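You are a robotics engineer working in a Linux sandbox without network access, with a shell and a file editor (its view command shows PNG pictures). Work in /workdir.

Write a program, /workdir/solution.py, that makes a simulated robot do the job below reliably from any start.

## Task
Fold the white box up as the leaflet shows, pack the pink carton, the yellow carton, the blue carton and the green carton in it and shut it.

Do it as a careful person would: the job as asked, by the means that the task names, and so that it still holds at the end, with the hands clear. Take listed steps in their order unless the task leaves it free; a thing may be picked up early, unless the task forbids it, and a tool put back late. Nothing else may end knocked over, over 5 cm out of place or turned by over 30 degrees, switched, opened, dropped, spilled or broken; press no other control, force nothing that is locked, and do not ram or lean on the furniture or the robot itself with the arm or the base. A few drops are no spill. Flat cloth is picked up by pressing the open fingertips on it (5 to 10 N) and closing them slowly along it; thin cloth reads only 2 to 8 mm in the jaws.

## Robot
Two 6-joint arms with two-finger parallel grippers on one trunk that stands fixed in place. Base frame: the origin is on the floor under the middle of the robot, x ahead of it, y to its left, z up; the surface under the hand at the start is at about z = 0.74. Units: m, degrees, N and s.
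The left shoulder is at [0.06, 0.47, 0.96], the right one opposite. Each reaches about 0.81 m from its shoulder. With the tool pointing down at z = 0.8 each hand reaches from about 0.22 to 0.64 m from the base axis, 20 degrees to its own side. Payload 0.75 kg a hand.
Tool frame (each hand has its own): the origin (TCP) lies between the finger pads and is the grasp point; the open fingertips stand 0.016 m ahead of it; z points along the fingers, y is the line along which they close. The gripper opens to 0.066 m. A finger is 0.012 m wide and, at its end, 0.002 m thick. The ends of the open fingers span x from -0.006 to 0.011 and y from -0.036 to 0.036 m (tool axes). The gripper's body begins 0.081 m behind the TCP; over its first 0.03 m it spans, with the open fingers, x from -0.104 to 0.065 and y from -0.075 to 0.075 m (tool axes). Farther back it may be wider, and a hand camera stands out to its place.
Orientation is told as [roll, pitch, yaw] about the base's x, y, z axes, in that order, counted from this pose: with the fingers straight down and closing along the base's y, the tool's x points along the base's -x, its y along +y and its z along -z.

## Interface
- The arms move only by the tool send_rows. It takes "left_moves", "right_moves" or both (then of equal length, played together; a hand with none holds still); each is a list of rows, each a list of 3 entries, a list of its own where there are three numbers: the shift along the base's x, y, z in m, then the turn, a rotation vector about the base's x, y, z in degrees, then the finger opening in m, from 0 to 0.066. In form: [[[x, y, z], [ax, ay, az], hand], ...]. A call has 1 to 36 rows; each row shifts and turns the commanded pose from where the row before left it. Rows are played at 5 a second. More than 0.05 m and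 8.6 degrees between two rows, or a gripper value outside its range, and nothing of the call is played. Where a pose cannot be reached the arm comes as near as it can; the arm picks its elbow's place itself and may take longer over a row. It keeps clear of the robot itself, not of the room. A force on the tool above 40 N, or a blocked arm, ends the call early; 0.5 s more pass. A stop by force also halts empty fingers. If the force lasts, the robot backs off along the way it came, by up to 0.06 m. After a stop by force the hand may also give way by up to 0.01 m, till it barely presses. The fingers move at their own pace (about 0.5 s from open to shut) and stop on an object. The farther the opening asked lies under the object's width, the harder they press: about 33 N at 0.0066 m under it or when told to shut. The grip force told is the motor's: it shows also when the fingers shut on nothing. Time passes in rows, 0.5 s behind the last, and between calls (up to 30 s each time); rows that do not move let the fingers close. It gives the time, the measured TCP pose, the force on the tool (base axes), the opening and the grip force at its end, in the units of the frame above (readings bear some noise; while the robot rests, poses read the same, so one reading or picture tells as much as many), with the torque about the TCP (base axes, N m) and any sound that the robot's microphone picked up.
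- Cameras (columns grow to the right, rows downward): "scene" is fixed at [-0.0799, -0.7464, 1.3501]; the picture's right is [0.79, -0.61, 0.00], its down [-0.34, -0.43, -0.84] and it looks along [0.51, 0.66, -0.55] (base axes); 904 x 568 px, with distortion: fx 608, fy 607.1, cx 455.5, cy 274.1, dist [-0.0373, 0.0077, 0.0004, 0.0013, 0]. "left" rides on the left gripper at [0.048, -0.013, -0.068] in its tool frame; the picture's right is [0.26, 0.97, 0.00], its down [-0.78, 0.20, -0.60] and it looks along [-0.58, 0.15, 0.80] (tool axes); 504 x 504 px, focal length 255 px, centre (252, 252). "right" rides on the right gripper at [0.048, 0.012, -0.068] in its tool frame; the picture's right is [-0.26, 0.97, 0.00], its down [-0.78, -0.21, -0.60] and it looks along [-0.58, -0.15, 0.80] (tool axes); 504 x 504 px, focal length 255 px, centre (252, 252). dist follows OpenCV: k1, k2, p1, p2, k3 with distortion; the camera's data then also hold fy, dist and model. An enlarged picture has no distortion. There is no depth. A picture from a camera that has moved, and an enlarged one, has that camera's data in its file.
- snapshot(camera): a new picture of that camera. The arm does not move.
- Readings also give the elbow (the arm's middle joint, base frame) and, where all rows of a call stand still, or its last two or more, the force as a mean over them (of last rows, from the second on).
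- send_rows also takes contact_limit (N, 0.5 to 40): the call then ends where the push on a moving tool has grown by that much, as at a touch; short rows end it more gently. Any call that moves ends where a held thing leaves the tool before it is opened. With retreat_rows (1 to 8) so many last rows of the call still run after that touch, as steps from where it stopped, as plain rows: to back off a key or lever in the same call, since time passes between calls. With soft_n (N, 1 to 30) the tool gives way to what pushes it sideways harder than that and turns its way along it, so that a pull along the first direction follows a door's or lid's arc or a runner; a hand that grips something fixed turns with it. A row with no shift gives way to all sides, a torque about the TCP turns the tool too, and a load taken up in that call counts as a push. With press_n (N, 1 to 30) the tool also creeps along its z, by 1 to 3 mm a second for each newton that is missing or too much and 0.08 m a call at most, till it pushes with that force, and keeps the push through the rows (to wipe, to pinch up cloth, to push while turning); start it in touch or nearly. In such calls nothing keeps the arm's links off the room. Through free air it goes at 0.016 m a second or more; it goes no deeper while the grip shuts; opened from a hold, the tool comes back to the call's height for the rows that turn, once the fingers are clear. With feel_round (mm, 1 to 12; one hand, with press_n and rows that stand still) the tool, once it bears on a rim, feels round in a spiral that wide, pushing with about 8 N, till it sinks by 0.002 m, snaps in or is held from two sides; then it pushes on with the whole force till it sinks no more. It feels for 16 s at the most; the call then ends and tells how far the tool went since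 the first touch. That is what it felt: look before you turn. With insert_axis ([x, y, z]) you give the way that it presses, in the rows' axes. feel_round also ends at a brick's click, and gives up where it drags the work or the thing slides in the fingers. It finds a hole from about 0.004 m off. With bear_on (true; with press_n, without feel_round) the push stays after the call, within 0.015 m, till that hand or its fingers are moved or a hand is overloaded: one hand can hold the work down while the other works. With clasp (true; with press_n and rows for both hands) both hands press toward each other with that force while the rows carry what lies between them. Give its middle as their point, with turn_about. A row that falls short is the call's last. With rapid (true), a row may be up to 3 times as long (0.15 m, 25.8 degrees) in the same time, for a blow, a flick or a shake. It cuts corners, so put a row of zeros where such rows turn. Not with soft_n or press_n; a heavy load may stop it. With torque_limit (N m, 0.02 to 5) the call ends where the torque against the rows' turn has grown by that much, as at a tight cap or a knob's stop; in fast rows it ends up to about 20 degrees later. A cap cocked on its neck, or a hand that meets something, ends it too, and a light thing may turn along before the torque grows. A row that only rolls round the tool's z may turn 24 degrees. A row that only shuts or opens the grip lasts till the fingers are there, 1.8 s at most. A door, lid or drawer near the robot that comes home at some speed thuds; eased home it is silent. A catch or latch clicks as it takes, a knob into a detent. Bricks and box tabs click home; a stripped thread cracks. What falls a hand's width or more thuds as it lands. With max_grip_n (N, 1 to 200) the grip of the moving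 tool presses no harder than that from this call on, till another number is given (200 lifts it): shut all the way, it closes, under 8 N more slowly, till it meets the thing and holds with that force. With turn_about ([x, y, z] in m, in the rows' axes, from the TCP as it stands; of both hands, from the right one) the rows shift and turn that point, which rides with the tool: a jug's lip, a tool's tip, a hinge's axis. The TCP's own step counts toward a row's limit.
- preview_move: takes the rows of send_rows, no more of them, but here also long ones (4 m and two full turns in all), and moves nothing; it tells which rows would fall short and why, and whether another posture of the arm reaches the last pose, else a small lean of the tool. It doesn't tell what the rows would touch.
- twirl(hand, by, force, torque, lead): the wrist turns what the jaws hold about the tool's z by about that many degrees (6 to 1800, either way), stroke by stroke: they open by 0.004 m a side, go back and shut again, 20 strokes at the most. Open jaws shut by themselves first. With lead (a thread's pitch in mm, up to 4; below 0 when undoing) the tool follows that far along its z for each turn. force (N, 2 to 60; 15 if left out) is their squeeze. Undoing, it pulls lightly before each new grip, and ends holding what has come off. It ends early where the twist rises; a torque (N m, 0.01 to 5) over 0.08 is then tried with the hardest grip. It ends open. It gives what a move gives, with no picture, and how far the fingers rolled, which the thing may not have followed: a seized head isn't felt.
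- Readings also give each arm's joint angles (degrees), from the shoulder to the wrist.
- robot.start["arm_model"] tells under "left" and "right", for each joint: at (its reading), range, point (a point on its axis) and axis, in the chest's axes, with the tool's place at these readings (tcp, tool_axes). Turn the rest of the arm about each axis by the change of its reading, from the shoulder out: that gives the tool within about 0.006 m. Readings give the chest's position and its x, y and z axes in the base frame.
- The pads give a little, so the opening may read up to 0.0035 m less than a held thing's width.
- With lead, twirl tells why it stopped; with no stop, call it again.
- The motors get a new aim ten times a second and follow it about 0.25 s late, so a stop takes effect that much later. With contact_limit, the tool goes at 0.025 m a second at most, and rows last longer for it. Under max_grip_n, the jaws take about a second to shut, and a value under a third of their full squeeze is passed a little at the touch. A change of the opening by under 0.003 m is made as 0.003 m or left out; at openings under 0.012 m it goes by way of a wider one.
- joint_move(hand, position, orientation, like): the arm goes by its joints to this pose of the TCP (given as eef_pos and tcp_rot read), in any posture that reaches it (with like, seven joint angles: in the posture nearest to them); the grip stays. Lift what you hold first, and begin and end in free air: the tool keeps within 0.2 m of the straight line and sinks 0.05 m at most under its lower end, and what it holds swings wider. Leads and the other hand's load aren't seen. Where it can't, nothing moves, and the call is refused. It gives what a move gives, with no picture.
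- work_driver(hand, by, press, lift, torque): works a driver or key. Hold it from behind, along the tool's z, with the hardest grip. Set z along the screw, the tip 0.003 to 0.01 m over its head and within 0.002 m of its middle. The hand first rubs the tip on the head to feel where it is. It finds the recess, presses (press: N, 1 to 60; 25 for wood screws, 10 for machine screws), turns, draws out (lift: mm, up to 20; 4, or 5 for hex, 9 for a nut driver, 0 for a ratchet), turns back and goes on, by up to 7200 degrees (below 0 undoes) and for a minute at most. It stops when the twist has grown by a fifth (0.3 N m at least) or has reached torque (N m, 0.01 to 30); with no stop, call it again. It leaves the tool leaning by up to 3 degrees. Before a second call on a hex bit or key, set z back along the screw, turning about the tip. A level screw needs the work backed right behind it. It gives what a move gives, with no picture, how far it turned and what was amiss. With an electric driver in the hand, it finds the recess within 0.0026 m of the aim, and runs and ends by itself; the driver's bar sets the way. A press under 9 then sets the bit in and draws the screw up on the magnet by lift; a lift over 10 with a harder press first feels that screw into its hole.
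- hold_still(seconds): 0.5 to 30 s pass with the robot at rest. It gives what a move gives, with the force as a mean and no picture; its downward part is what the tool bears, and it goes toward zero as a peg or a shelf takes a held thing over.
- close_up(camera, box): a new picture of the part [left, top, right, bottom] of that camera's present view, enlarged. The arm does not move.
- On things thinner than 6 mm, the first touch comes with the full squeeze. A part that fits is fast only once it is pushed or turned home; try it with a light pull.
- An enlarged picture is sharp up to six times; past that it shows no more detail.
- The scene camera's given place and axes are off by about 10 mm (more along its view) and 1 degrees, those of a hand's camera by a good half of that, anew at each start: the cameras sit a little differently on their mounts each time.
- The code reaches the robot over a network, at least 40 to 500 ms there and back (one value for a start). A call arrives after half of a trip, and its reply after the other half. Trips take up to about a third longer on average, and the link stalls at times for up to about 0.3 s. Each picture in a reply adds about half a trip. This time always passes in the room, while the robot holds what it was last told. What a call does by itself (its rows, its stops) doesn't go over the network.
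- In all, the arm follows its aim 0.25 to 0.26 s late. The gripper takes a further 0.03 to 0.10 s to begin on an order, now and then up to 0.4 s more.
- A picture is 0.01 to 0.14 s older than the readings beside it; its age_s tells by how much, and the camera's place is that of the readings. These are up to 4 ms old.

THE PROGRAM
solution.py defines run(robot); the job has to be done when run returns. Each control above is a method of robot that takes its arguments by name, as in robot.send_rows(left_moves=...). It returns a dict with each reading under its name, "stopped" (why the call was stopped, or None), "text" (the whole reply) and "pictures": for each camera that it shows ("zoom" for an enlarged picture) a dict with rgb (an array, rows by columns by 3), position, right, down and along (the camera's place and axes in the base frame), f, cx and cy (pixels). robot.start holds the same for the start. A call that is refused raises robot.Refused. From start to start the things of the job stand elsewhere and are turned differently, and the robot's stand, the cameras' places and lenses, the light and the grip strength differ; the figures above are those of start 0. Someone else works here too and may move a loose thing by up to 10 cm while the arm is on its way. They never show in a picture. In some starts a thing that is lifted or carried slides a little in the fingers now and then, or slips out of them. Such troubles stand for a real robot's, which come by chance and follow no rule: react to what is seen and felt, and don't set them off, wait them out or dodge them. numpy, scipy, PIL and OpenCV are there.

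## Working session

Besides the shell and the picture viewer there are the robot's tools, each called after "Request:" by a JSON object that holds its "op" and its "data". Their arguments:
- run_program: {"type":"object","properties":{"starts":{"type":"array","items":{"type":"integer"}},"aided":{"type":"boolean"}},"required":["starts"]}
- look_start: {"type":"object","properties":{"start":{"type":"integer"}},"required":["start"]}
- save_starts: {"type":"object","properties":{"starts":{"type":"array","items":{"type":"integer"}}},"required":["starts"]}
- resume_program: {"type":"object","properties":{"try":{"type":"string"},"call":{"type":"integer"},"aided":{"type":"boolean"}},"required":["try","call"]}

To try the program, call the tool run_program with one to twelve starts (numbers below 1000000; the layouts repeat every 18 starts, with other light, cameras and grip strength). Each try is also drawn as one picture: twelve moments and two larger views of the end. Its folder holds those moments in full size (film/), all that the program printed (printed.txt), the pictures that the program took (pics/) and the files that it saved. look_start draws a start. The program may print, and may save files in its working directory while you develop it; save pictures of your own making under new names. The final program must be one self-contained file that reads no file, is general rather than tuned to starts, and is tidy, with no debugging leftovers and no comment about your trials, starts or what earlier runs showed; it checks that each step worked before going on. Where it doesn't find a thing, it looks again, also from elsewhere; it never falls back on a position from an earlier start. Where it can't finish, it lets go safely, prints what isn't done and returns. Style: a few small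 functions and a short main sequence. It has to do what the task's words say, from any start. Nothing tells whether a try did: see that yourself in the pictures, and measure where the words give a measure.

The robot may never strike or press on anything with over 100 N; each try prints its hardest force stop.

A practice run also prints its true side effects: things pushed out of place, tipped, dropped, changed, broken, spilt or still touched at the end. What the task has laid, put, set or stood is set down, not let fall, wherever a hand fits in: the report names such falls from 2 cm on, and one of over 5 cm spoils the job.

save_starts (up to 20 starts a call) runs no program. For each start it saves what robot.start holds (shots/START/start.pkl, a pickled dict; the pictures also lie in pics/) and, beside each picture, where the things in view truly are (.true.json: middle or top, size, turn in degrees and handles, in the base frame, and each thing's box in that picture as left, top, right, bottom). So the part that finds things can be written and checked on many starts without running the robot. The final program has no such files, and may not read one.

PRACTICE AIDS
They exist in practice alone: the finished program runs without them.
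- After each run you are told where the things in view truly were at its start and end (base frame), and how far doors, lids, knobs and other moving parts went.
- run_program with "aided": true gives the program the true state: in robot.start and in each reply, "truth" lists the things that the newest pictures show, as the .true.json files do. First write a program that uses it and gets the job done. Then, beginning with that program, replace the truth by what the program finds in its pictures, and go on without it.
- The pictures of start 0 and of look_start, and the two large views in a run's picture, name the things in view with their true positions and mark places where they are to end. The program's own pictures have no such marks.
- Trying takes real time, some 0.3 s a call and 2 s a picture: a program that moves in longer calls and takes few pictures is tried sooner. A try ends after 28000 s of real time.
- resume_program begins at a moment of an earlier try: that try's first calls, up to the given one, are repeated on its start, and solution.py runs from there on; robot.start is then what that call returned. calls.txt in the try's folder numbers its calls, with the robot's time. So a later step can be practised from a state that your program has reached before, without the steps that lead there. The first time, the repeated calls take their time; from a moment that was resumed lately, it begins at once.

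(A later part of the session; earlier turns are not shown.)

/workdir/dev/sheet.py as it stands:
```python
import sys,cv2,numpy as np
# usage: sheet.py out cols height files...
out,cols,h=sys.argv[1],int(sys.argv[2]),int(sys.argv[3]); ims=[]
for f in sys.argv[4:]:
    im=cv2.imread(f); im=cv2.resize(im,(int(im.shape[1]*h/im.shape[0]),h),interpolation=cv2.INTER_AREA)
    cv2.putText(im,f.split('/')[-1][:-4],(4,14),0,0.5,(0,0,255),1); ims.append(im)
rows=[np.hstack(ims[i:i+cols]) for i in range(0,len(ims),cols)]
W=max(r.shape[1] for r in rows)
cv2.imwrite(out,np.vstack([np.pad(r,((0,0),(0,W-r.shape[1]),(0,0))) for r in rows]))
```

```bash
cd /workdir && cat src/a_base.py
```

```text
"""Fold the white mailer box, pack the four cartons in it and shut it.

Lengths are in mm, angles in degrees, forces in N. The box's own axes: x to its right side,
y to its back wall, z up. A hand's pose is that of the point midway between its fingertips.
"""
from collections import namedtuple

import cv2
import numpy as np
from scipy.ndimage import map_coordinates
from scipy.optimize import least_squares
from scipy.spatial.transform import Rotation

X, Y, Z = np.eye(3)


class Failed(Exception):
    """A step that could not be done."""


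# ---------------------------------------------------------------- geometry

def sin(a):
    return np.sin(np.radians(a))


def cos(a):
    return np.cos(np.radians(a))


def atan2(y, x):
    return np.degrees(np.arctan2(y, x))


def wrap(a):
    return (a + 180) % 360 - 180


def unit(v):
    return np.asarray(v, float) / np.linalg.norm(v)


def turn(vector):
    """Rotation matrix of a rotation vector."""
    return cv2.Rodrigues(np.radians(np.asarray(vector, float)))[0]


def turn_vector(R):
    return Rotation.from_matrix(R).as_rotvec(degrees=True)


def pointing_down(across):
    """Axes of a hand that points down and closes along this level direction."""
    return np.column_stack([np.cross(across, -Z), across, -Z])


# ---------------------------------------------------------------- the arms

SHOULDER = {'left': np.array([60., 470, 960]), 'right': np.array([60., -470, 960])}
UPPER_ARM, FOREARM, WRIST, CRANK = 305.9, 300.0, 200.0, 11.31
WRIST_TO_TOOL = np.array([[0., 0, 1], [0, 1, 0], [-1, 0, 0]])
TIPS = np.array([3.6, 0, 16])
STIFFNESS = np.array([86, 530, 455, 100, 400, 100])  # N m per radian
OPEN = 66

# press: force that the hand is to exert; finger: which fingertip exerts it (-1 or 1, 0 for both);
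# squeeze: how much narrower than the gap the fingers are told to be.
Pose = namedtuple('Pose', 'p R gap press finger squeeze', defaults=(np.zeros(3), 0, 0))


def forearm_axes(q):
    return turn(Z * q[0]) @ turn(Y * (q[1] + q[2] - 90))


def forward(hand, q):
    F = forearm_axes(q)
    R = F @ turn(X * q[3]) @ turn(Y * q[4]) @ turn(X * q[5]) @ WRIST_TO_TOOL
    elbow = SHOULDER[hand] + turn(Z * q[0]) @ turn(Y * (q[1] + CRANK)) @ Z * UPPER_ARM
    return elbow + F[:, 0] * FOREARM + R @ (Z * WRIST + TIPS), R


def wrist_from_shoulder(hand, p, R):
    return p - R @ (Z * WRIST + TIPS) - SHOULDER[hand]


def inverse(hand, p, R, near=None):
    """Joint angles for a pose: those nearest to `near`, else those with the plain wrist."""
    w = wrist_from_shoulder(hand, p, R)
    d = np.linalg.norm(w)
    up, down = (np.degrees(np.arccos(min(1, (a * a + d * d - b * b) / (2 * a * d))))
                for a, b in ((UPPER_ARM, FOREARM), (FOREARM, UPPER_ARM)))
    q = np.zeros(6)
    q[:3] = atan2(w[1], w[0]), 90 - atan2(w[2], np.hypot(*w[:2])) - up - CRANK, up + down + CRANK
    W = forearm_axes(q).T @ R @ WRIST_TO_TOOL.T
    q[3:] = atan2(W[1, 0], -W[2, 0]), atan2(np.hypot(*W[1:, 0]), W[0, 0]), atan2(W[0, 1], W[0, 2])
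    if near is None:
        return q
    flipped = q * [1, 1, 1, 1, -1, 1] + [0, 0, 0, 180, 0, 180]
    return min((near + wrap(c - near) for c in (q, flipped)), key=lambda c: abs(c - near).sum())


def can_take(hand, p, R, near=None):
    """Whether the arm reaches a pose, with its wrist bent and no joint at its end."""
    q = inverse(hand, p, R, near)
    return (np.linalg.norm(wrist_from_shoulder(hand, p, R)) < 592 and q[1] < 68 and q[2] < 174
            and 9 < q[4] < 122 and max(abs(q[3]), abs(q[5])) < 168)


def joint_play(q):
    """How far the joints sag under the arm's weight, and how far they trail for their friction."""
    hand = (turn(Y * (q[1] + q[2] - 90)) @ turn(X * q[3]) @ turn(Y * q[4]))[0, 0]
    elbow = 0.0152 * FOREARM * sin(q[1] + q[2]) + 0.745 * hand
    shoulder = elbow + 0.0309 * UPPER_ARM * sin(q[1] + CRANK)
    return (np.array([0, 0.11 * shoulder, 0.15 * elbow, 0, 0, 0]),
            np.array([0.19, 0.43 + 0.028 * abs(shoulder), 0.47, 0.2, 0.18, 0.2]))


def joint_give(hand, q, pose):
    """How far the joints' aims must lie beyond the joints for the hand to press as the pose asks."""
    def finger(angles):
        p, R = forward(hand, angles)
        return p + R[:, 1] * pose.finger * pose.gap / 2
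    levers = np.array([finger(q + e * 0.1) - finger(q) for e in np.eye(6)]) / np.radians(0.1) / 1000
    return np.degrees(levers @ pose.press / STIFFNESS)


class Arm:
    """One arm: its readings, and the rows that bring it to a pose in spite of its soft joints."""

    def __init__(self, hand, reply):
        self.hand = hand
        self.offset = np.zeros(6)
        self.read(reply)
        self.bias = np.zeros(6)
        self.restart(min(OPEN, round(self.opening)))
        self.aim = self.tool(self.q - joint_play(self.q)[0])

    def tool(self, q):
        p, R = forward(self.hand, q)
        return p - R @ TIPS, R

    def read(self, reply):
        R = Rotation.from_euler('xyz', reply[self.hand + '_tcp_rot'], degrees=True).as_matrix() * [-1, 1, -1]
        p = np.array(reply[self.hand + '_eef_pos']) * 1000 + R @ TIPS
        m = -1 if self.hand == 'left' else 1
        self.q = inverse(self.hand, p, R, np.delete(reply[self.hand + '_joint angles'], 2) * [m, 1, 1, m, 1, m])
        self.opening = reply[self.hand + '_finger_gap'] * 1000
        self.grip = reply[self.hand + '_finger_force']
        self.force = np.array(reply[self.hand + '_force'])

    def restart(self, gap):
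        """Go on from where the arm is, as the robot does after a stop."""
        self.want, self.driven, self.trail = self.q.copy(), self.q.copy(), np.zeros(6)
        self.aim = self.tool(self.q)
        self.last = Pose(*self.pose(), gap)

    def pose(self):
        return forward(self.hand, self.q + self.offset)

    def goal(self):
        p, R = forward(self.hand, self.want + self.offset)
        return self.last._replace(p=p, R=R)

    def steps(self, poses, shift, angle):
        """The path through these poses, in steps of one row."""
        a, out = self.goal(), []
        for b in poses:
            w = turn_vector(b.R @ a.R.T)
            n = int(max(np.linalg.norm(b.p - a.p) / shift, np.linalg.norm(w) / angle) + 0.999) or 1
            out += [Pose(a.p + (b.p - a.p) * k, turn(w * k) @ a.R, a.gap + (b.gap - a.gap) * k,
                         a.press + (b.press - a.press) * k, b.finger or a.finger, b.squeeze)
                    for k in np.arange(1, n + 1) / n]
            a = b
        return out

    def row(self, pose):
        self.want = inverse(self.hand, pose.p, pose.R, self.want + self.offset) - self.offset
        q = self.want + joint_give(self.hand, self.want, pose)
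        if not (pose.press.any() and np.allclose(pose.press, self.last.press)):
            self.trail = np.clip(self.trail + (q - self.driven) / 0.05, -1, 1)
        self.driven, self.last = q, pose
        sag, friction = joint_play(q)
        before, self.aim = self.aim, self.tool(q - sag + self.trail * friction - self.bias)
        return ((self.aim[0] - before[0]) / 1000, turn_vector(self.aim[1] @ before[1].T),
                float(np.clip(pose.gap - pose.squeeze, 0, OPEN)) / 1000)


# ---------------------------------------------------------------- the box as a model

HALF_CARD = 1.5
Panel = namedtuple('Panel', 'parent crease outward outline')


def make_panels():
    """The panels of the flat blank, parents first."""
    def both(*half):
        return np.array([*half, *((-x, y) for x, y in half[::-1])], float)

    panels = {
        'base': Panel(None, (0, 0), (0, 1), both((96.5, -81.5), (96.5, 81.5))),
        'front wall': Panel('base', (0, -81.5), (0, -1), both((97.3, -135.5), (97.3, -81.5))),
        'wall top': Panel('front wall', (0, -135), (0, -1), both((93, -141.5), (93, -135))),
        'inner wall': Panel('wall top', (0, -141.5), (0, -1), both((90, -193.5), (93, -141.5))),
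        'back wall': Panel('base', (0, 81.5), (0, 1), both((97, 81.5), (97, 135))),
        'lid': Panel('back wall', (0, 135), (0, 1), both((92.2, 135), (92.2, 287.2))),
        'lid flap': Panel('lid', (0, 287.2), (0, 1), both((86.7, 287.2), (75.3, 331.5)))}
    right = {
        'side': ('base', (96.5, 0), (1, 0), [(96.5, -78.5), (149.5, -78.5), (149.5, 78.5), (96.5, 78.5)]),
        'front ear': ('side', (123, -78.5), (0, -1),
                      [(99.5, -138.5), (138, -138.5), (148, -117), (148, -78.5), (99.5, -78.5)]),
        'back ear': ('side', (123, 78.5), (0, 1),
                     [(99.5, 78.5), (148, 78.5), (148, 117), (138, 138.5), (99.5, 138.5)]),
        'lid wing': ('lid', (92.2, 210), (1, 0),
                     [(92.2, 139.3), (107.6, 146), (119.8, 159), (129.2, 174.3), (136.7, 190), (136.7, 264),
                      (92.2, 280.3)])}
    for side, k in (('left ', -1), ('right ', 1)):
        for name, (parent, crease, outward, outline) in right.items():
            panels[side + name] = Panel(side + parent if parent == 'side' else parent, (k * crease[0], crease[1]),
                                        (k * outward[0], outward[1]), (np.array(outline) * [k, 1])[::k])
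    return panels


PANELS = make_panels()
NAMES = list(PANELS)


def carried_by(creases):
    """The numbers of the panels that turn with any of these creases."""
    def carried(name):
        return name is not None and (name in creases or carried(PANELS[name].parent))
    return [i for i, name in enumerate(NAMES) if carried(name)]


def within(outline, xy, margin=0.0):
    """Which points lie in a convex outline."""
    edges = np.roll(outline, -1, 0) - outline
    normals = edges[:, ::-1] * [1, -1] / np.linalg.norm(edges, axis=1)[:, None]
    return (xy @ normals.T - (outline * normals).sum(1) < margin).all(-1)


def make_edges():
    """Points along all cut edges: their panel, their place in the blank, and the way out of the card."""
    rows = [[0, k * x, y, 0, n] for k in (1, -1) for x in range(38, 70, 5) for y, n in ((-76.5, 1), (-72.5, -1))]
    for i, (name, panel) in enumerate(PANELS.items()):
        for a, b in zip(panel.outline, np.roll(panel.outline, -1, 0)):
            count, out = int(np.linalg.norm(b - a) / 5), unit(b - a)[::-1] * [1, -1]
            for k in range(count):
                p = a + (b - a) * (k + 0.5) / count
                tab = name == 'inner wall' and out[1] < -0.9 and 35 < abs(p[0]) < 70
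                if not any(within(other.outline, p + out) for other in PANELS.values()):
                    rows.append([i, *(p + 3 * tab * out), *out])
    rows = np.array(rows)
    return rows[:, 0].astype(int), np.insert(rows[:, 1:3], 2, 0, 1), np.insert(rows[:, 3:], 2, 0, 1)


EDGE_PANEL, EDGE_POINT, EDGE_OUT = make_edges()


def place_panels(centre, yaw, angles):
    """For each panel, the turn and shift that take its middle plane from the flat blank to its place."""
    Rs, shifts = [turn(Z * yaw)], [centre + Z * HALF_CARD]
    for name, angle in zip(NAMES[1:], angles):
        panel = PANELS[name]
        parent, crease = NAMES.index(panel.parent), np.array([*panel.crease, 0])
        bend = turn(np.array([panel.outward[1], -panel.outward[0], 0]) * angle)
        shifts.append(shifts[parent] + Rs[parent] @ (crease - bend @ crease))
        Rs.append(Rs[parent] @ bend)
    return np.array(Rs), np.array(shifts)


def edge_points(Rs, shifts, eye):
    """The cut edges of those faces that are turned to the eye."""
    faces = shifts + np.sign(((eye - shifts) * Rs[:, :, 2]).sum(1))[:, None] * Rs[:, :, 2] * HALF_CARD
    return np.einsum('nij,nj->ni', Rs[EDGE_PANEL], EDGE_POINT) + faces[EDGE_PANEL]


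def unhidden(Rs, shifts, eye, points):
    seen = np.ones(len(points), bool)
    for i, panel in enumerate(PANELS.values()):
        e, p = (eye - shifts[i]) @ Rs[i], (points - shifts[i]) @ Rs[i]
        t = e[2] / (e[2] - p[:, 2] + 1e-9)
        crossing = (e + (p - e) * t[:, None])[:, :2]
        seen &= ~((EDGE_PANEL != i) & (t > 0) & (t < 1) & within(panel.outline, crossing, HALF_CARD))
    return seen


# ---------------------------------------------------------------- pictures

Camera = namedtuple('Camera', 'R eye f centre')
TIP_CORNERS = np.array([[5.2, -33, 0], [-5.1, -33, 0], [-5.1, 33, 0], [5.2, 33, 0]])
# Flank, end and flank of each open finger, as the right hand's camera sees them from its nominal place.
TIP_OUTLINES = np.array([[[114.5, 250.6], [161.9, 223.1], [173.6, 244.3], [162.7, 303.2]],
                         [[374.1, 263.1], [343.2, 205.6], [341.7, 179.0], [405.9, 184.9]]])


def pixels(camera, points):
    d = (points - camera.eye) @ camera.R
    return camera.centre + camera.f * d[..., :2] / np.maximum(d[..., 2:], 1)


def brightness(picture):
    """Log brightness, in which an edge is as high in shadow as in light."""
    return cv2.GaussianBlur(np.log(picture['rgb'].astype(np.float32).mean(2) + 25), (0, 0), 0.8)


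def sample(image, uv):
    return map_coordinates(image, [uv[..., 1], uv[..., 0]], order=1, mode='nearest')


def find_steps(image, uv, normals, reach):
    """How far along each normal the best step from bright to dark lies, and its height."""
    s = np.arange(-reach - 1, reach + 1.1, 0.5)
    values = sample(image, uv[:, None] + normals[:, None] * s[:, None])
    drop, s = values[:, :-4] - values[:, 4:], s[2:-2]
    k = np.clip((drop * np.exp(-0.5 * (s / reach) ** 2)).argmax(1), 1, len(s) - 2)
    a, b, c = (drop[np.arange(len(k)), k + j] for j in (-1, 0, 1))
    return s[k] + np.clip(0.25 * (a - c) / np.minimum(a - 2 * b + c, -1e-6), -0.5, 0.5), b


def fit_fingertip(image, outline):
    def points():
        t = np.diff(outline, axis=0)
        normals = t[:, ::-1] * [-1, 1] / np.linalg.norm(t, axis=1)[:, None]
        along = outline[:3, None] + t[:, None] * np.linspace(0.13, 0.87, 15)[:, None]
        return along.reshape(-1, 2), np.repeat(normals, 15, 0)

    uv, normals = points()
    shifts = np.mgrid[-60:61:2, -60:61:2].reshape(2, -1).T
    soft = cv2.GaussianBlur(image, (0, 0), 1.5)
    outer, inner, deep = (sample(soft, uv + normals * k + shifts[:, None]) for k in (-4, 4, 6))
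    outline = outline + shifts[(np.clip(outer - inner, -0.3, 0.3) - 0.3 * deep).mean(1).argmax()]
    for reach in (6, 4, 3):
        uv, normals = points()
        found = (uv + normals * find_steps(image, uv, normals, reach)[0][:, None]).reshape(3, -1, 2)
        lines = [cv2.fitLine(np.float32(q), cv2.DIST_HUBER, 0, 0.01, 0.01).astype(float).reshape(2, 2) for q in found]
        corners = [a[1] + a[0] * np.linalg.lstsq(np.column_stack([a[0], -b[0]]), b[1] - a[1], rcond=None)[0][0]
                   for a, b in zip(lines, lines[1:])]
        ends = [a[1] + a[0] * ((p - a[1]) @ a[0]) for a, p in zip(lines[::2], outline[::3])]
        outline = np.array([ends[0], *corners, ends[1]])
    return outline


Mount = namedtuple('Mount', 'camera clear misfit')


def find_mount(arm, picture):
    """Where the camera sits on the hand, from the open fingertips, and which pixels they leave clear."""
    p, R = forward(arm.hand, arm.q)
    axes = np.column_stack([picture['right'], picture['down'], picture['along']])
    camera = Camera(R.T @ axes, (np.array(picture['position']) * 1000 - p) @ R, picture['f'],
                    np.array([picture['cx'], picture['cy']]) - 0.5)
    image, k = brightness(picture), 1 if arm.hand == 'right' else -1
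    outlines = np.array([fit_fingertip(image[:, ::k].copy(), outline) for outline in TIP_OUTLINES])
    if k < 0:
        outlines[..., 0] = image.shape[1] - 1 - outlines[..., 0]
    seen = outlines[:, 1:3].reshape(4, 2)
    fit = least_squares(lambda eye: (pixels(camera._replace(eye=eye), TIP_CORNERS * [1, k, 1]) - seen).ravel(),
                        camera.eye)
    clear = np.ones(image.shape, np.uint8)
    for a, b, c, d in outlines:
        cv2.fillPoly(clear, [np.int32([b + 12 * (a - b), b, c, c + 12 * (d - c)])], 0)
    return Mount(camera._replace(eye=fit.x), cv2.erode(clear, np.ones((13, 13), np.uint8)) > 0, abs(fit.fun).max())


# ---------------------------------------------------------------- where everything is

# The estimate: per arm six joint offsets and the camera's tilt on its mount; the box's place and yaw;
# the creases' angles; and the small error that each picture's pose has of its own.
ARM_PART = {'right': slice(0, 9), 'left': slice(9, 18)}
CENTRE, YAW, ANGLES, JITTER = slice(18, 21), 21, slice(22, 36), slice(36, 42)
ARM_SPREAD, JITTER_SPREAD = [1.2, 0.7, 0.7, 2, 1.5, 2, 0.6, 0.6, 0.6], [0.3, 0.3, 0.3, 0.15, 0.15, 0.15]


def angle_index(name):
    return ANGLES.start + NAMES.index(name) - 1


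class View:
    """One picture of a hand's camera, and how well an estimate agrees with it."""

    def __init__(self, arm, picture, mount):
        self.hand, self.q, self.mount = arm.hand, arm.q.copy(), mount
        self.rgb, self.image = picture['rgb'], brightness(picture)

    def camera(self, x):
        part, jitter = x[ARM_PART[self.hand]], x[JITTER]
        p, R = forward(self.hand, self.q + part[:6])
        R = turn(jitter[3:]) @ R @ turn(part[6:])
        return self.mount.camera._replace(R=R @ self.mount.camera.R, eye=p + jitter[:3] + R @ self.mount.camera.eye)

    def shows(self, uv):
        cells = np.int32(np.clip(uv, 0, np.array(self.image.shape[::-1]) - 1))
        return self.mount.clear[cells[..., 1], cells[..., 0]] & (cells > 3).all(-1) & (cells < len(self.image) - 4).all(-1)

    def edges(self, x):
        """The unhidden cut edges: their numbers, points, ways out of the card, and ways along the edge."""
        eye = self.camera(x).eye
        Rs, shifts = place_panels(x[CENTRE], x[YAW], x[ANGLES])
        points = edge_points(Rs, shifts, eye)
        k = np.flatnonzero(unhidden(Rs, shifts, eye, points))
        out, along = (np.einsum('nij,nj->ni', Rs[EDGE_PANEL[k]], v[k]) for v in (EDGE_OUT, np.cross(Z, EDGE_OUT)))
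        return k, points[k], out, along

    def project(self, camera, points, out, along):
        """Pixels, normals in the picture, and weights (0 where an edge can't be seen)."""
        uv = pixels(camera, points)
        t = pixels(camera, points + along) - uv
        length = np.linalg.norm(t, axis=-1) + 1e-9
        normals = t[..., ::-1] * [1, -1] / length[..., None]
        width = ((pixels(camera, points + out) - uv) * normals).sum(-1)
        usable = self.shows(uv) & ((points - camera.eye) @ camera.R[:, 2] > 20) & (abs(width) > 0.1)
        return uv, normals * np.sign(width)[..., None], usable * np.minimum(length, 1)

    def support(self, soft, blur, *edges):
        uv, normals, weight = self.project(*edges)
        drop = sample(soft, uv - normals * blur) - sample(soft, uv + normals * blur)
        return (weight * (np.clip(drop, -0.05, 0.3) - 0.08)).sum(-1)

    def search_place(self, x, shift, angle, unsure=()):
        """The estimate with the box shifted and turned, by up to so much, to where the picture shows it."""
        camera, (k, *edges) = self.camera(x), self.edges(x)
        points, out, along = (v[~np.isin(EDGE_PANEL[k], carried_by(unsure))] for v in edges)
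        step = max(4, shift / 15)
        blur = np.clip(0.6 * step * camera.f / (camera.eye[2] - x[CENTRE][2]), 2, 6)
        soft, every = cv2.GaussianBlur(self.image, (0, 0), blur * 0.7), 2 + int(shift > 60)
        grid = np.arange(-shift, shift + 0.1, step)
        shifts = np.array([(a, b, 0) for a in grid for b in grid])
        best = (-np.inf,)
        for yaw in np.arange(-angle, angle + 0.1, step * 0.4):
            R = turn(Z * yaw).T
            moved = (points[::every] - x[CENTRE]) @ R + x[CENTRE] + shifts[:, None]
            score = self.support(soft, blur, camera, moved, out[::every] @ R, along[::every] @ R)
            score -= (shifts ** 2).sum(1) / shift ** 2 * 0.3
            best = max(best, (score.max(), yaw, score.argmax()))
        x = x.copy()
        x[CENTRE] += shifts[best[2]]
        x[YAW] += best[1]
        return x

    def search_angle(self, x, name, low, high):
        """The estimate with one crease at the angle that the picture shows."""
        camera, soft, trials = self.camera(x), cv2.GaussianBlur(self.image, (0, 0), 1.2), []
        for angle in np.arange(low, high + 0.1, 1.5):
            trial = x.copy()
            trial[angle_index(name)] = angle
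            trials.append((self.support(soft, 2, camera, *self.edges(trial)[1:]), angle, trial))
        return max(trials, key=lambda t: t[:2])[2]

    def fit(self, mean, covariance, x):
        """Kalman update from the cut edges, begun at x: estimate, covariance, and the edges expected and found."""
        root = np.linalg.cholesky(covariance)
        z = np.linalg.solve(root, x - mean)
        for reach in (14, 9, 6, 4, 3, 3):
            k, *edges = self.edges(x)
            uv, normals, weight = self.project(self.camera(x), *edges)
            k, uv, normals, weight = (v[weight > 0] for v in (k, uv, normals, weight))
            gap, height = find_steps(self.image, uv, normals, reach)
            weight = weight * np.clip((height - 0.05) / 0.15, 0, 1) * self.shows(uv + normals * gap[:, None])
            J = np.zeros((len(k), len(x)))
            for i, nudged in enumerate(x + np.eye(len(x)) * 0.01):
                camera = self.camera(nudged)
                points = edge_points(*place_panels(nudged[CENTRE], nudged[YAW], nudged[ANGLES]), self.camera(x).eye)
                J[:, i] = ((pixels(camera, points[k]) - uv) * normals).sum(1) / 0.01
            J, step = J @ root, np.zeros(len(x))
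            for scale in reach / np.array([1, 2, 4, 5]):
                w = weight / (1 + ((gap - J @ step) / scale) ** 2) ** 2 / max(2, reach / 1.5) ** 2
                information = J.T @ (J * w[:, None]) + np.eye(len(x))
                step = np.linalg.solve(information, J.T @ (w * gap) - z)
            z = z + step
            x = mean + root @ z
        found = (abs(gap - J @ step) < 1.5) & (height > 0.08)
        return x, root @ np.linalg.inv(information) @ root.T, k, k[found]
```

```bash
cd /workdir && cat src/b_cell.py src/c_fold.py
```

```text
class Cell:
    """The robot's two arms and what it knows of the box."""

    def __init__(self, robot):
        self.robot = robot
        self.reply = robot.hold_still(seconds=0.5)
        self.left, self.right = self.arms = [Arm(hand, self.reply) for hand in ('left', 'right')]
        self.mounts = {}
        self.x = np.zeros(JITTER.stop)
        self.x[CENTRE], self.x[YAW] = (370, -190, 740), 180
        self.covariance = np.diag(np.square(ARM_SPREAD * 2 + [1, 1, 2, 1] + [0.2] * 14 + JITTER_SPREAD))

    def at(self, x, y, z=0.0):
        """A point of the box's axes in the robot's."""
        return self.x[CENTRE] + self.way(x, y, z)

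    def way(self, x, y, z=0.0):
        return turn(Z * self.x[YAW]) @ np.array([x, y, z], float)

    def angle(self, name):
        return self.x[angle_index(name)]

    def expect(self, name, angle, spread):
        self.forget(angle_index(name), spread)
        self.x[angle_index(name)] = angle

    def forget(self, index, spread):
        for i, s in np.broadcast(np.arange(len(self.x))[index], spread):
            self.covariance[i], self.covariance[:, i] = 0, 0
            self.covariance[i, i] = s * s

    def play(self, paths, **options):
        """Play one pose a row for each arm that has a path; tells whether all were played."""
        rows = {arm.hand + '_moves': [] for arm in paths}
        for i in range(max(map(len, paths.values()))):
            step = [arm.row(path[min(i, len(path) - 1)]) for arm, path in paths.items()]
            n = 1 + int(max(max(np.linalg.norm(shift) / 0.048, np.linalg.norm(w) / 8.3) for shift, w, _ in step))
            for part, (shift, w, gap) in zip(rows.values(), step):
                part += [[(shift / n).tolist(), (w / n).tolist(), gap]] * n
        for i in range(0, len(part), 36):
            self.note(self.robot.send_rows(**{key: part[i:i + 36] for key, part in rows.items()}, **options))
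            if self.reply['stopped'] or 'out of reach' in self.reply['text']:
                for arm in paths:
                    arm.restart(arm.last.gap)
                return False
        return True

    def note(self, reply):
        self.reply = reply
        for arm in self.arms:
            arm.read(reply)

    def move(self, arm, poses, shift=28, angle=5.5, **options):
        return self.play({arm: arm.steps(poses, shift, angle)}, **options)

    def wait(self, seconds):
        self.note(self.robot.hold_still(seconds=seconds))

    def travel(self, arm, pose, height=75):
        """Up, across by the joints, and down to a pose in free air."""
        start, level = arm.goal()._replace(press=np.zeros(3)), self.x[CENTRE][2] + height
        a, b = (np.array([*p[:2], max(p[2], level)]) for p in (start.p, pose.p))
        q0, q1 = inverse(arm.hand, a, start.R, arm.want), inverse(arm.hand, b, pose.R)
        n = int(abs(q1 - q0).max() / 12) + 1
        across = [Pose(*forward(arm.hand, q0 + (q1 - q0) * k / n), pose.gap) for k in range(1, n + 1)]
        across = [step._replace(p=np.array([*step.p[:2], max(step.p[2], level)])) for step in across]
        if not self.move(arm, [start._replace(p=a), *across, pose], shift=38, angle=7):
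            return False
        arm.bias += 0.7 * (arm.q - arm.want)
        return True

    def view(self, arm):
        picture = self.robot.snapshot(camera=arm.hand)['pictures'][arm.hand]
        known = self.mounts.get(arm.hand)
        if known is None or known.misfit > 1:
            mount = find_mount(arm, picture)
            self.mounts[arm.hand] = mount if known is None or mount.misfit < known.misfit else known
        return View(arm, picture, self.mounts[arm.hand])

    def look(self, arm, shift=24, angle=8, creases=()):
        """Take a picture and bring the estimate up to date; tells whether the box was found.

        The box may have moved by `shift` and turned by `angle`; creases: (name, lowest, highest angle).
        """
        view = self.view(arm)
        self.x[JITTER] = 0
        self.forget(JITTER, JITTER_SPREAD)
        x = self.x
        if shift:
            self.forget([18, 19, YAW], [6, 6, 3])
            x = view.search_place(x, shift, angle, [name for name, *_ in creases])
        for name, low, high in creases:
            self.forget(angle_index(name), 5)
            x = view.search_angle(x, name, low, high)
        x, covariance, expected, found = view.fit(x, self.covariance, x)
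        self.seen = view, x, expected, found
        if len(found) < 25 or len(found) < 0.6 * len(expected):
            return False
        self.x, self.covariance = x, covariance
        for each in self.arms:
            each.offset = x[ARM_PART[each.hand]][:6].copy()
        return True


# ---------------------------------------------------------------- folding a flap with one hand

INNER, MIDDLE, OUTER = -1, 0, 1
CARD = 2 * HALF_CARD
# For each flap: the point of its crease where the hand works, and its length.
FLAPS = {'left side': ((-96.5, 0), 53), 'right side': ((96.5, 0), 53), 'inner wall': ((0, -141.5), 52),
         'left lid wing': ((-92.2, 222), 44.5), 'right lid wing': ((92.2, 222), 44.5),
         'lid flap': ((0, 287.2), 44.3)}


class Section:
    """An upright plane through a line on the table, in which a hand works; x runs outward from the line."""

    def __init__(self, cell, arm, point, outward, side=None):
        self.arm, self.origin, self.out = arm, cell.at(*point), cell.way(*outward)
        self.axis = np.cross(Z, self.out)
        self.side = side or min((1, -1), key=lambda k: abs(
            inverse(arm.hand, self.origin, pointing_down(k * self.out))[5]))

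    def pose(self, finger, x, z, lean, gap, press=0.0, pull=0.0, squeeze=0.0):
        """One fingertip at (x, z), the hand leaning outward by `lean`, pressing down with it and pulling inward."""
        R = turn(self.axis * lean) @ pointing_down(self.side * self.out)
        tip = self.origin + self.out * x + Z * z
        return Pose(tip - R[:, 1] * self.side * finger * gap / 2, R, gap, -Z * press - self.out * pull,
                    self.side * finger, squeeze)

    def tip(self, arm, finger):
        p, R = arm.pose()
        p = p + R[:, 1] * self.side * finger * arm.opening / 2 - self.origin
        return np.array([p @ self.out, p[2]])

    def lean(self):
        return turn_vector(self.arm.pose()[1] @ pointing_down(self.side * self.out).T) @ self.axis

    def most_roll(self, pin, wanted):
        """How far the hand can roll inward about its inner fingertip."""
        for roll in np.arange(0, wanted + 1, 3):
            if not can_take(self.arm.hand, *self.pose(INNER, pin, CARD, -roll, 55)[:2]):
                return roll - 3
        return wanted


def set_after(bend):
    """The angle that a crease keeps after it was bent so far."""
    return max(0, 0.65 * (bend - 11))


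def bend_for(angle):
    return angle / 0.65 + 11


def bend_by_finger(tip, lean, length):
    """How far a flap is bent by the outer finger, whose pad is toed in."""
    pad = np.array([sin(lean + 8), cos(lean + 8)])
    points = tip - (0, HALF_CARD) + pad * np.arange(0, 60, 0.25)[:, None]
    points = points[np.linalg.norm(points, axis=1) <= max(length, np.linalg.norm(points[0]))]
    return (atan2(points[:, 1], points[:, 0]) + np.degrees(HALF_CARD / np.linalg.norm(points, axis=1))).max()


def hover(cell, arm, name, pin):
    """Bring the open hand over a flap, its inner fingertip over the place to pin."""
    point, length = FLAPS[name]
    cell.name = name
    section = Section(cell, arm, point, PANELS[name].outward)
    cell.travel(arm, section.pose(INNER, pin, length * sin(min(cell.angle(name), 90)) + 25, 0, OPEN))
    return section


def let_go(cell, section, top):
    """Roll the hand upright as it opens, and lift it to where its camera sees the flap."""
    arm = section.arm
    cell.wait(2)
    lean, pin = section.lean(), section.tip(arm, INNER)[0]
    cell.move(arm, [section.pose(INNER, pin, CARD + 1, lean, arm.opening), section.pose(INNER, pin, 6, lean / 2, OPEN),
                    section.pose(INNER, pin, 8, 0, OPEN), section.pose(INNER, pin, top, 0, OPEN),
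                    section.pose(MIDDLE, 10, 115, 0, OPEN)], shift=20)


def peel(cell, arm, name, roll=36):
    """Pin the card with the inner fingertip, pinch the flap's cut edge with the outer, and roll the hand."""
    pin = FLAPS[name][1] + 3 - OPEN
    side = hover(cell, arm, name, pin).side
    cell.look(arm, shift=0)
    section = Section(cell, arm, FLAPS[name][0], PANELS[name].outward, side)
    cell.move(arm, [section.pose(INNER, pin, 8, 2.8, OPEN)], shift=12)
    cell.move(arm, [section.pose(INNER, pin, CARD, 2.8, OPEN, press, 2) for press in (2, 28)])
    trace(cell, arm, section, 'press', cell.name)
    cell.move(arm, [section.pose(INNER, pin, CARD, lean, 63, 28, 2, 18) for lean in (2.8, 2.8, 2.4, 2)], max_grip_n=10)
    trace(cell, arm, section, 'close', cell.name)
    gap, bend, roll = arm.opening, 0, section.most_roll(pin, roll)
    for lean in (-roll / 2, -roll):
        cell.move(arm, [section.pose(INNER, pin, CARD, lean, gap - 1, 30, 0, 16)], angle=2, max_grip_n=9)
        trace(cell, arm, section, 'roll', cell.name)
        if arm.grip < 2 or arm.opening < gap - 10:
            break
        gap, (x, z) = arm.opening, section.tip(arm, OUTER)
        bend = atan2(z, x)
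    let_go(cell, section, 40)
    cell.expect(name, set_after(bend), 3)
    cell.look(arm, 16, 5)
    return bend > 25


def sweep(cell, arm, name, bend):
    """Pin the card with the inner fingertip, and push the flap over with the outer, up to this bend."""
    length, angle = FLAPS[name][1], cell.angle(name)
    pin = max(max(length * cos(angle), 0) + HALF_CARD * sin(angle) + 4.5 - OPEN, -52)
    section = hover(cell, arm, name, pin)
    cell.move(arm, [section.pose(INNER, pin, 8, 2, OPEN)], shift=12)
    cell.move(arm, [section.pose(INNER, pin, CARD, 2, OPEN, press) for press in (2, 30)])
    pin, before = section.tip(arm, INNER)[0], OPEN + 6
    roll = section.most_roll(pin, 36 if pin > -40 else 27)
    narrowest = max(0, (HALF_CARD * (1 + cos(bend)) - pin * sin(bend)) / sin(bend - roll))
    for lean in np.minimum(np.arange(12) * 9, roll):
        gap, before = max(arm.opening - min(before - arm.opening, 8), narrowest), arm.opening
        cell.move(arm, [section.pose(INNER, pin, CARD, -lean, gap, 30, 0, min(6, gap - narrowest + 1))], angle=3,
                  max_grip_n=9)
        reached = bend_by_finger(section.tip(arm, OUTER) + (pin - section.tip(arm, INNER)[0], 0), -lean, length)
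        if lean in (18, roll): trace(cell, arm, section, 'sw%.0f' % reached, cell.name)
        if reached > bend - 2 or (lean == roll and arm.opening > before - 1.5):
            break
    most = max(angle, set_after(reached)) + 12
    let_go(cell, section, length * sin(min(most, 90)) + 12)
    cell.look(arm, 16, 5, [(name, max(angle - 6, 0), most)])
    return reached


def fold_flap(cell, arm, name, low, high, limit=176):
    """Fold a flap till it stays between these angles."""
    if cell.angle(name) < 12 and not any(peel(cell, arm, name) for _ in range(4)):
        raise Failed(f'the {name} could not be lifted')
    bend = bend_for((low + high) / 2)
    for _ in range(6):
        reached = sweep(cell, arm, name, min(bend, limit))
        if cell.angle(name) >= low:
            return
        if reached > bend - 6:
            bend = reached + ((low + high) / 2 - cell.angle(name)) / 0.65
    raise Failed(f'the {name} does not stay folded')
```

```bash
cd /workdir && cat dev/devtools.py dev/xc.py dev/x.py dev/go.sh dev/b2.py dev/last.sh; ls runs | tail -12; ls runs/032_start15 | head -80
```

```text
# ======== development only
import pickle, builtins
np.set_printoptions(precision=1, suppress=True, linewidth=170)
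_log=open('log.txt','w')
def log(*a):
    builtins.print(*a,file=_log); _log.flush()
TRUTH={}
def note(r):
    for t in r.get('truth',[]) or []: TRUTH[t['name'].replace('white box ','')]=t
def short(n): return ''.join(w[0] for w in n.split())
def true_angles(r=None):
    T={t['name'].replace('white box ',''):t for t in (r or {}).get('truth',[]) or []} if r else TRUTH
    return ' '.join('%s=%.1f'%(short(k),t['now']) for k,t in sorted(T.items()) if 'now' in t and abs(t['now'])>0.15)
def save(c):
    with open('states.pkl','ab') as f: pickle.dump((c.reply['clock'],{k:v for k,v in c.__dict__.items() if k in ('x','covariance','memo')},{h:(tuple(m.camera),np.packbits(m.clear),m.misfit) for h,m in c.mounts.items()},[{k:(tuple(v) if k=='last' else v) for k,v in a.__dict__.items()} for a in c.arms]),f)
_move,_look,_init=Cell.play,Cell.look,Cell.__init__
def _i(c,robot):
    _init(c,robot)
    if 'SAVED' in globals():
        _,d,m,arms=SAVED; c.__dict__.update(d)
        c.mounts={h:Mount(Camera(*v[0]),np.unpackbits(v[1]).reshape(504,504)>0,v[2]) for h,v in m.items()}
        for a,d in zip(c.arms,arms): a.__dict__.update(d); a.last=Pose(*a.last)
def _m(c,paths,**k):
    ok=_move(c,paths,**k); note(c.reply)
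    if not ok: log('   STOP t%.0f'%c.reply['clock'],c.reply['stopped'],[v for k,v in c.reply.items() if 'out of reach' in k])
    s=[v for k,v in c.reply.items() if ('sound' in k or 'heard' in k) and v]
    if s: log('   SOUND',s)
    save(c); return ok
NLOOK=[0]
def _l(c,arm,*a,**k):
    before=dict(x=c.x.copy(),cov=c.covariance.copy()); snap=c.robot.snapshot; got={}
    class R:
        def snapshot(s,**k): got.update(snap(**k)); return got
    robot,c.robot=c.robot,R()
    try: ok=_look(c,arm,*a,**k)
    finally: c.robot=robot
    note(got); view,x,exp,found=c.seen; t=TRUTH.get('white box'); NLOOK[0]+=1
    c.reply['clock']=got.get('clock',c.reply['clock'])
    err='err %s %.0f'%(x[18:20]-np.array(t['centre'][:2])*1e3,wrap(x[YAW]-t['yaw'])) if t and any(u['name']=='white box' for u in got['truth']) else ''
    log('look%d'%NLOOK[0],arm.hand[0],'t%.0f'%c.reply['clock'],'ok' if ok else 'FAIL','%d/%d'%(len(found),len(exp)),x[18:22],err,'|',' '.join('%s=%.0f'%(short(n),v) for n,v in zip(NAMES[1:],x[ANGLES]) if abs(v)>1),'| true',true_angles(got))
    im=view.rgb[...,::-1].copy(); cam=view.camera(x); uv=pixels(cam,edge_points(*place_panels(x[CENTRE],x[YAW],x[ANGLES]),cam.eye))
    for i in exp: cv2.circle(im,tuple(np.int32(uv[i]+.5).tolist()),1,(0,200,0) if i in found else (0,0,255),-1)
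    cv2.imwrite('look%02d.jpg'%NLOOK[0],im)
    pickle.dump(dict(before,hand=arm.hand,q=view.q,png=cv2.imencode('.png',view.rgb)[1],mount=(tuple(view.mount.camera),np.packbits(view.mount.clear),view.mount.misfit),a=a,k=k,truth=got.get('truth'),after=x),open('look%02d.pkl'%NLOOK[0],'wb'))
    save(c); return ok
Cell.play,Cell.look,Cell.__init__=_m,_l,_i

def trace(c,a,S,tag,name):
    p,R=a.pose(); lean=turn_vector(R@pointing_down(S.side*S.out).T); t=TRUTH.get('white box')
    log('%-6s t%.0f'%(tag,c.reply['clock']),'o',S.tip(a,1),'i',S.tip(a,-1),'l %.1f'%(lean@S.axis),'F',np.array([a.force@S.out,a.force@S.axis,a.force[2]]).round().astype(int),'g %.1f/%.0f'%(a.opening,a.grip),*[TRUTH.get(n,{}).get('now') for n in name.split(',')])
def rep(c,a,S,tag,name):
    p,R=a.pose(); lean=turn_vector(R@pointing_down(S.side*S.out).T); t=TRUTH.get('white box')
    log('%-7s t%.0f'%(tag,c.reply['clock']),'out',S.tip(a,1),'in',S.tip(a,-1),'lean %.1f pitch %.1f yaw %.1f'%(lean@S.axis,lean@S.out,lean[2]),'F',np.array([a.force@S.out,a.force@S.axis,a.force[2]]).round(),'gap %.1f'%a.opening,a.grip,'ang',[TRUTH.get(n,{}).get('now') for n in name.split(',')],t and '%.0f'%((np.array(t['centre'])*1e3-S.origin)@S.out))
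def survey(c):
    a=c.right
    c.travel(a,Pose(np.array([370,-140,980.]),turn(X*10)@pointing_down(X),OPEN)); c.look(a,160,180)
    c.travel(a,Pose(c.at(-40,0,90),pointing_down(c.way(-1,0)),OPEN)); c.look(a,0)
    c.travel(a,Pose(c.at(0,200,130),pointing_down(c.way(0,-1)),OPEN)); c.look(a,0)
    c.travel(a,Pose(c.at(0,80,110),pointing_down(c.way(1,0)),OPEN)); c.look(a,0)
    log(c.x[:9],np.sqrt(np.diag(c.covariance))[:22],c.mounts['right'].misfit)
def run(robot):
    c=Cell(robot); a=c.right
    for args in (('right side',77,90,140),('left side',77,90,140),('left lid wing',93,103),('lid flap',100,110),('right lid wing',93,103)):
        try: fold_flap(c,a,*args)
        except Failed as e: log(e)
#!/bin/bash
cd /workdir; cat dev/xc.py dev/x.py > dev/xx.py; python3 dev/b2.py dev/xx.py "$@"
"""b2.py exp.py [run clock] : solution.py = src/*.py + devtools + exp (+ saved state)"""
import sys,pickle,glob
src=''.join(open(f).read() for f in sorted(glob.glob('/workdir/src/*.py')))
if sys.argv[1]!='final':
    src+=open('/workdir/dev/devtools.py').read()
    if len(sys.argv)>2:
        d=glob.glob('/workdir/runs/%03d_*'%int(sys.argv[2].split(':')[0])+(sys.argv[2].split(':')[1] if ':' in sys.argv[2] else ''))[0]; t=float(sys.argv[3]); f=open(d+'/states.pkl','rb'); S=[]
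        try:
            while True: S.append(pickle.load(f))
        except EOFError: pass
        st=min(S[::-1],key=lambda x:abs(x[0]-t))
        import zlib,base64
        src+='import zlib,base64\nSAVED=pickle.loads(zlib.decompress(base64.b64decode(%r)))\n'%base64.b64encode(zlib.compress(pickle.dumps(st)))
        calls=[l.split() for l in open(d+'/calls.txt')]
        print(d.split('/')[-1],'clock',st[0],'call',min(calls,key=lambda l:abs(float(l[1])-st[0]))[:4])
    src+=open(sys.argv[1]).read()
compile(src,'solution.py','exec')
open('/workdir/solution.py','w').write(src)
#!/bin/bash
cd /workdir; n=$(ls runs | sort | tail -1 | cut -c1-3); for d in runs/${n}_*; do echo $d; cat $d/log.txt $d/printed.txt 2>/dev/null | cut -c1-260; done; date
022_start15
023_start2
023_start3
024_start15
025_start15
026_start15
027_start15
028_start15
029_start15
030_start15
031_start15
032_start15
calls.txt
film
film.png
log.txt
look01.jpg
look01.pkl
look02.jpg
look02.pkl
look03.jpg
look03.pkl
look04.jpg
look04.pkl
look05.jpg
look05.pkl
look06.jpg
look06.pkl
look07.jpg
look07.pkl
look08.jpg
look08.pkl
look09.jpg
look09.pkl
look10.jpg
look10.pkl
look11.jpg
look11.pkl
look12.jpg
look12.pkl
look13.jpg
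look13.pkl
look14.jpg
look14.pkl
look15.jpg
look15.pkl
look16.jpg
look16.pkl
look17.jpg
look17.pkl
look18.jpg
look18.pkl
look19.jpg
look19.pkl
look20.jpg
look20.pkl
look21.jpg
look21.pkl
look22.jpg
look22.pkl
look23.jpg
look23.pkl
look24.jpg
look24.pkl
look25.jpg
look25.pkl
look26.jpg
look26.pkl
look27.jpg
look27.pkl
look28.jpg
look28.pkl
look29.jpg
look29.pkl
look30.jpg
look30.pkl
look31.jpg
look31.pkl
look32.jpg
look32.pkl
look33.jpg
look33.pkl
look34.jpg
look34.pkl
look35.jpg
look35.pkl
look36.jpg
look36.pkl
look37.jpg
look37.pkl
look38.jpg
look38.pkl
```

View /workdir/start0/pics/000_scene.png

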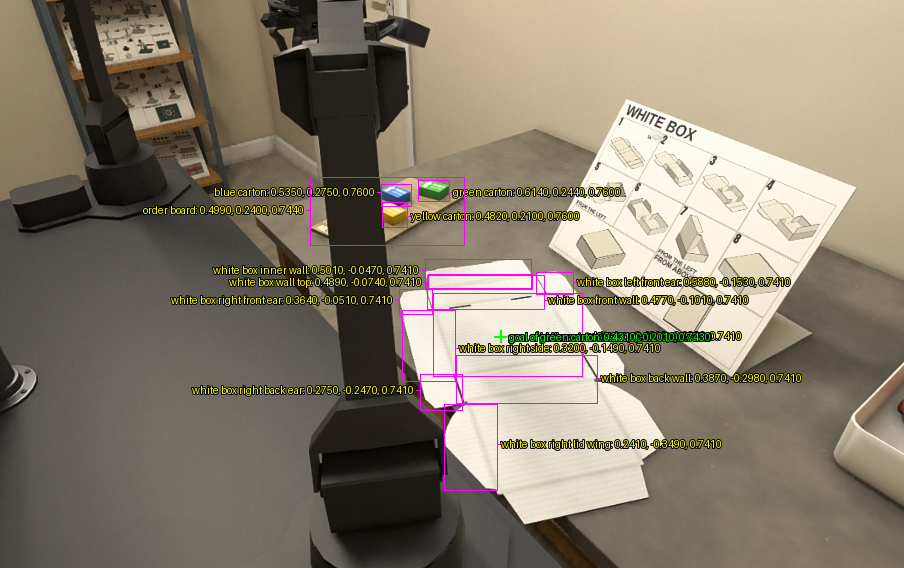

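```bash
cd /workdir && grep look runs/032_start15/log.txt | cut -c1-200
```

```text
look1 r t25 ok 118/118 [ 392.3 -179.8  739.7  183. ] err [-1.7  1.2] 0 |  | true 
look2 r t40 ok 137/139 [ 398.6 -178.4  739.7  182.3] err [-2.4  0.6] 0 | rs=21 | true rs=17.8
look3 r t65 ok 109/139 [ 405.6 -177.8  739.7  181.8] err [-4.4  0.2] -0 | rs=33 | true rs=27.5
look4 r t84 ok 123/154 [ 412.3 -175.4  739.8  182.2] err [-2.7  1.6] 0 | rs=39 | true rs=38.0
look5 r t101 FAIL 62/107 [ 407.1 -172.9  739.8  181.8] err [-14.9   1.1] -0 | rs=82 | true rs=68.8
look6 r t119 FAIL 69/148 [ 409.3 -169.6  739.8  182.1] err [-14.7   1.4] 0 | rs=93 | true rs=68.8
look7 r t136 FAIL 69/148 [ 413.5 -167.4  739.8  182.1] err [-14.5   1.6] 0 | rs=92 | true rs=68.2
look8 r t154 ok 117/149 [ 427.5 -163.1  739.8  182.6] err [-4.5  1.9] 1 | rs=69 | true rs=67.9
look9 r t158 ok 96/96 [ 429.9 -161.8  739.3  182.9] err [-2.1  3.2] 1 | rs=67 | true lfe=0.6 rs=67.9
look10 r t174 ok 119/119 [ 427.  -162.8  739.4  182.8] err [-2.   3.2] -0 | ls=9 rs=67 | true lfe=0.6 ls=8.8 rs=67.9
look11 r t198 ok 109/110 [ 419.4 -164.3  739.4  182.9] err [-1.6  4.7] -0 | ls=20 rs=67 | true lfe=0.6 ls=22.3 rs=67.9
look12 r t217 ok 97/112 [ 408.3 -165.9  739.4  182.7] err [-1.7  4.1] 1 | ls=30 rs=67 | true lfe=0.6 ls=31.3 rs=67.8
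look13 r t236 ok 86/100 [ 404.7 -166.6  739.5  183.7] err [-0.3  4.4] 1 | ls=73 rs=67 | true lfe=0.5 ls=72.5 rs=67.8
look14 r t253 ok 81/95 [ 396.  -166.1  739.5  184.6] err [-2.   3.9] 1 | ls=79 rs=67 | true lbe=-1.0 lfe=-1.0 ls=78.8 rs=67.7
look15 r t256 ok 136/176 [ 395.9 -166.6  739.6  184.6] err [-2.1  3.4] 1 | ls=79 rs=67 | true lbe=-1.0 ls=78.8 rs=67.7
look16 r t267 ok 148/179 [ 395.  -166.7  739.7  184.1] err [-1.   3.3] 0 | ls=79 llw=-1 rs=67 | true lbe=-1.0 ls=78.7
look17 r t269 ok 134/167 [ 394.8 -166.6  739.9  184.2] err [-1.2  3.4] 0 | ls=79 llw=-2 rs=67 | true lbe=-1.0 ls=78.7 rs=67.7
look18 r t284 ok 146/179 [ 390.9 -166.9  739.9  184.2] err [-1.1  3.1] 0 | ls=79 llw=7 rs=67 | true lbe=-1.0 llw=8.3 ls=78.6
look19 r t286 ok 142/177 [ 390.9 -166.7  740.   184.2] err [-1.1  3.3] 0 | ls=79 llw=7 rs=67 | true lbe=-1.0 llw=8.3 ls=78.6 rs=67.7
look20 r t300 ok 146/174 [ 383.7 -164.2  740.   182.8] err [-1.3  3.8] 1 | ls=79 llw=7 rs=67 | true lbe=-1.0 llw=16.4 ls=78.5
look21 r t302 ok 135/176 [ 383.5 -164.6  739.9  183. ] err [-1.5  3.4] 1 | ls=79 llw=8 rs=67 | true lbe=-1.0 llw=16.4 ls=78.5 rs=67.7
look22 r t316 ok 134/166 [ 370.7 -162.5  739.9  181.3] err [-1.3  4.5] 0 | ls=79 llw=8 rs=67 | true lbe=-1.0 llw=18.8 ls=78.4 lf=0.4
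look23 r t320 ok 50/55 [ 369.9 -164.2  740.2  181.6] err [-2.1  2.8] 1 | ls=79 llw=9 rs=67 | true lbe=-1.0 llw=18.8 ls=78.4 lf=0.4
look24 r t333 ok 58/66 [ 370.8 -160.9  740.2  181.6] err [-1.2  2.1] 1 | ls=79 llw=9 rs=67 | true lbe=-1.0 llw=18.8
look25 r t335 ok 50/56 [ 370.6 -161.1  740.2  181.6] err [-1.4  1.9] 1 | ls=79 llw=9 rs=67 | true lbe=-1.0 llw=18.8 ls=78.4 rs=67.7
look26 r t350 ok 51/65 [ 372.8 -154.8  740.2  181.7] err [-0.2  2.2] 1 | lf=12 ls=79 llw=9 rs=67 | true lbe=-1.0 llw=18.8 lf=21.5
look27 r t369 ok 53/63 [ 374.3 -153.5  740.2  181.6] err [1.3 3.5] 1 | lf=26 ls=79 llw=10 rs=67 | true lbe=-1.0 llw=18.8 lf=32.7
look28 r t387 ok 47/62 [ 375.9 -151.6  740.2  181.8] err [2.9 3.4] 1 | lf=80 ls=79 llw=10 rs=67 | true lbe=-1.0 llw=18.8 lf=82.1
look29 r t406 ok 42/60 [ 377.2 -147.7  740.2  181.9] err [3.2 3.3] 1 | lf=86 ls=79 llw=9 rs=67 | true lbe=-1.0 llw=18.8 lf=100.0
look30 r t423 ok 41/60 [ 379.3 -145.   740.2  181.8] err [4.3 4. ] -0 | lf=86 ls=79 llw=9 rs=67 | true lbe=-1.0 llw=18.8 lf=102.9
look31 r t441 FAIL 13/23 [ 377.8 -142.5  740.2  183.2] err [0.8 2.5] 1 | lf=92 ls=79 llw=9 rs=67 | true lbe=-1.0 llw=18.8 lf=103.6
look32 r t459 ok 38/58 [ 381.8 -137.5  740.2  183. ] err [3.8 3.5] 1 | lf=85 ls=79 llw=9 rs=67 | true lbe=-1.0 llw=18.8 lf=103.7
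look33 r t464 ok 202/258 [ 376.3 -139.3  740.8  183. ] err [-1.7  1.7] 1 | lf=87 ls=79 llw=12 rs=67 | true lbe=-1.0 llw=18.8 ls=78.3 lf=103.7 rs=67.6
look34 r t479 ok 204/311 [ 377.8 -133.2  740.6  183.1] err [-2.2  5.8] 0 | lf=87 ls=79 llw=13 rs=67 rlw=26 | true lbe=-1.0 llw=18.8 lf=103.6 rlw=25.2 rs=67.6
look35 r t498 ok 209/320 [ 376.2 -132.2  740.5  182.9] err [-1.8  6.8] 1 | lf=87 ls=79 llw=13 rs=67 rlw=42 | true lbe=-1.0 llw=18.8 ls=78.3 lf=103.6 rlw=42.6 rs=67.6
look36 r t516 ok 196/304 [ 376.2 -130.4  740.3  182.7] err [-1.8  6.6] 1 | lf=88 ls=79 llw=13 rs=67 rlw=84 | true lbe=-1.0 llw=18.8 ls=78.2 lf=103.5 rlw=84.7 rs=67.6
look37 r t533 FAIL 121/275 [ 376.8 -121.8  740.3  182.8] err [-3.2 13.2] 1 | lf=88 ls=79 llw=13 rs=67 rlw=82 | true lbe=-1.0 llw=18.8 lf=103.5 rlw=93.7 rs=67.6
look38 r t550 ok 196/304 [ 376.4 -127.3  740.2  182.6] err [-2.6  7.7] 1 | lf=88 ls=79 llw=13 rs=67 rlw=81 | true lbe=-1.0 llw=18.8 lf=103.5 rlw=100.7 rs=67.6
look39 r t568 FAIL 122/288 [ 377.1 -119.   740.2  182.6] err [-2.9 13. ] 1 | lf=88 ls=79 llw=13 rs=67 rlw=82 | true lbe=-1.0 llw=18.8 lf=103.5 rlw=103.1 rs=67.5
look40 r t586 ok 183/281 [ 378.4 -122.6  740.1  182.9] err [-1.6  6.4] -0 | lf=88 ls=79 llw=13 rs=67 rlw=83 | true lbe=-0.9 llw=18.8 lf=103.5 rlw=103.4 rs=67.5
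```

```bash
cd /workdir && d=runs/032_start15; python3 dev/sheet.py pics/s.png 3 504 $d/look03.jpg $d/look05.jpg $d/look14.jpg $d/look22.jpg $d/look30.jpg $d/look38.jpg
```

```text
(no output)
```

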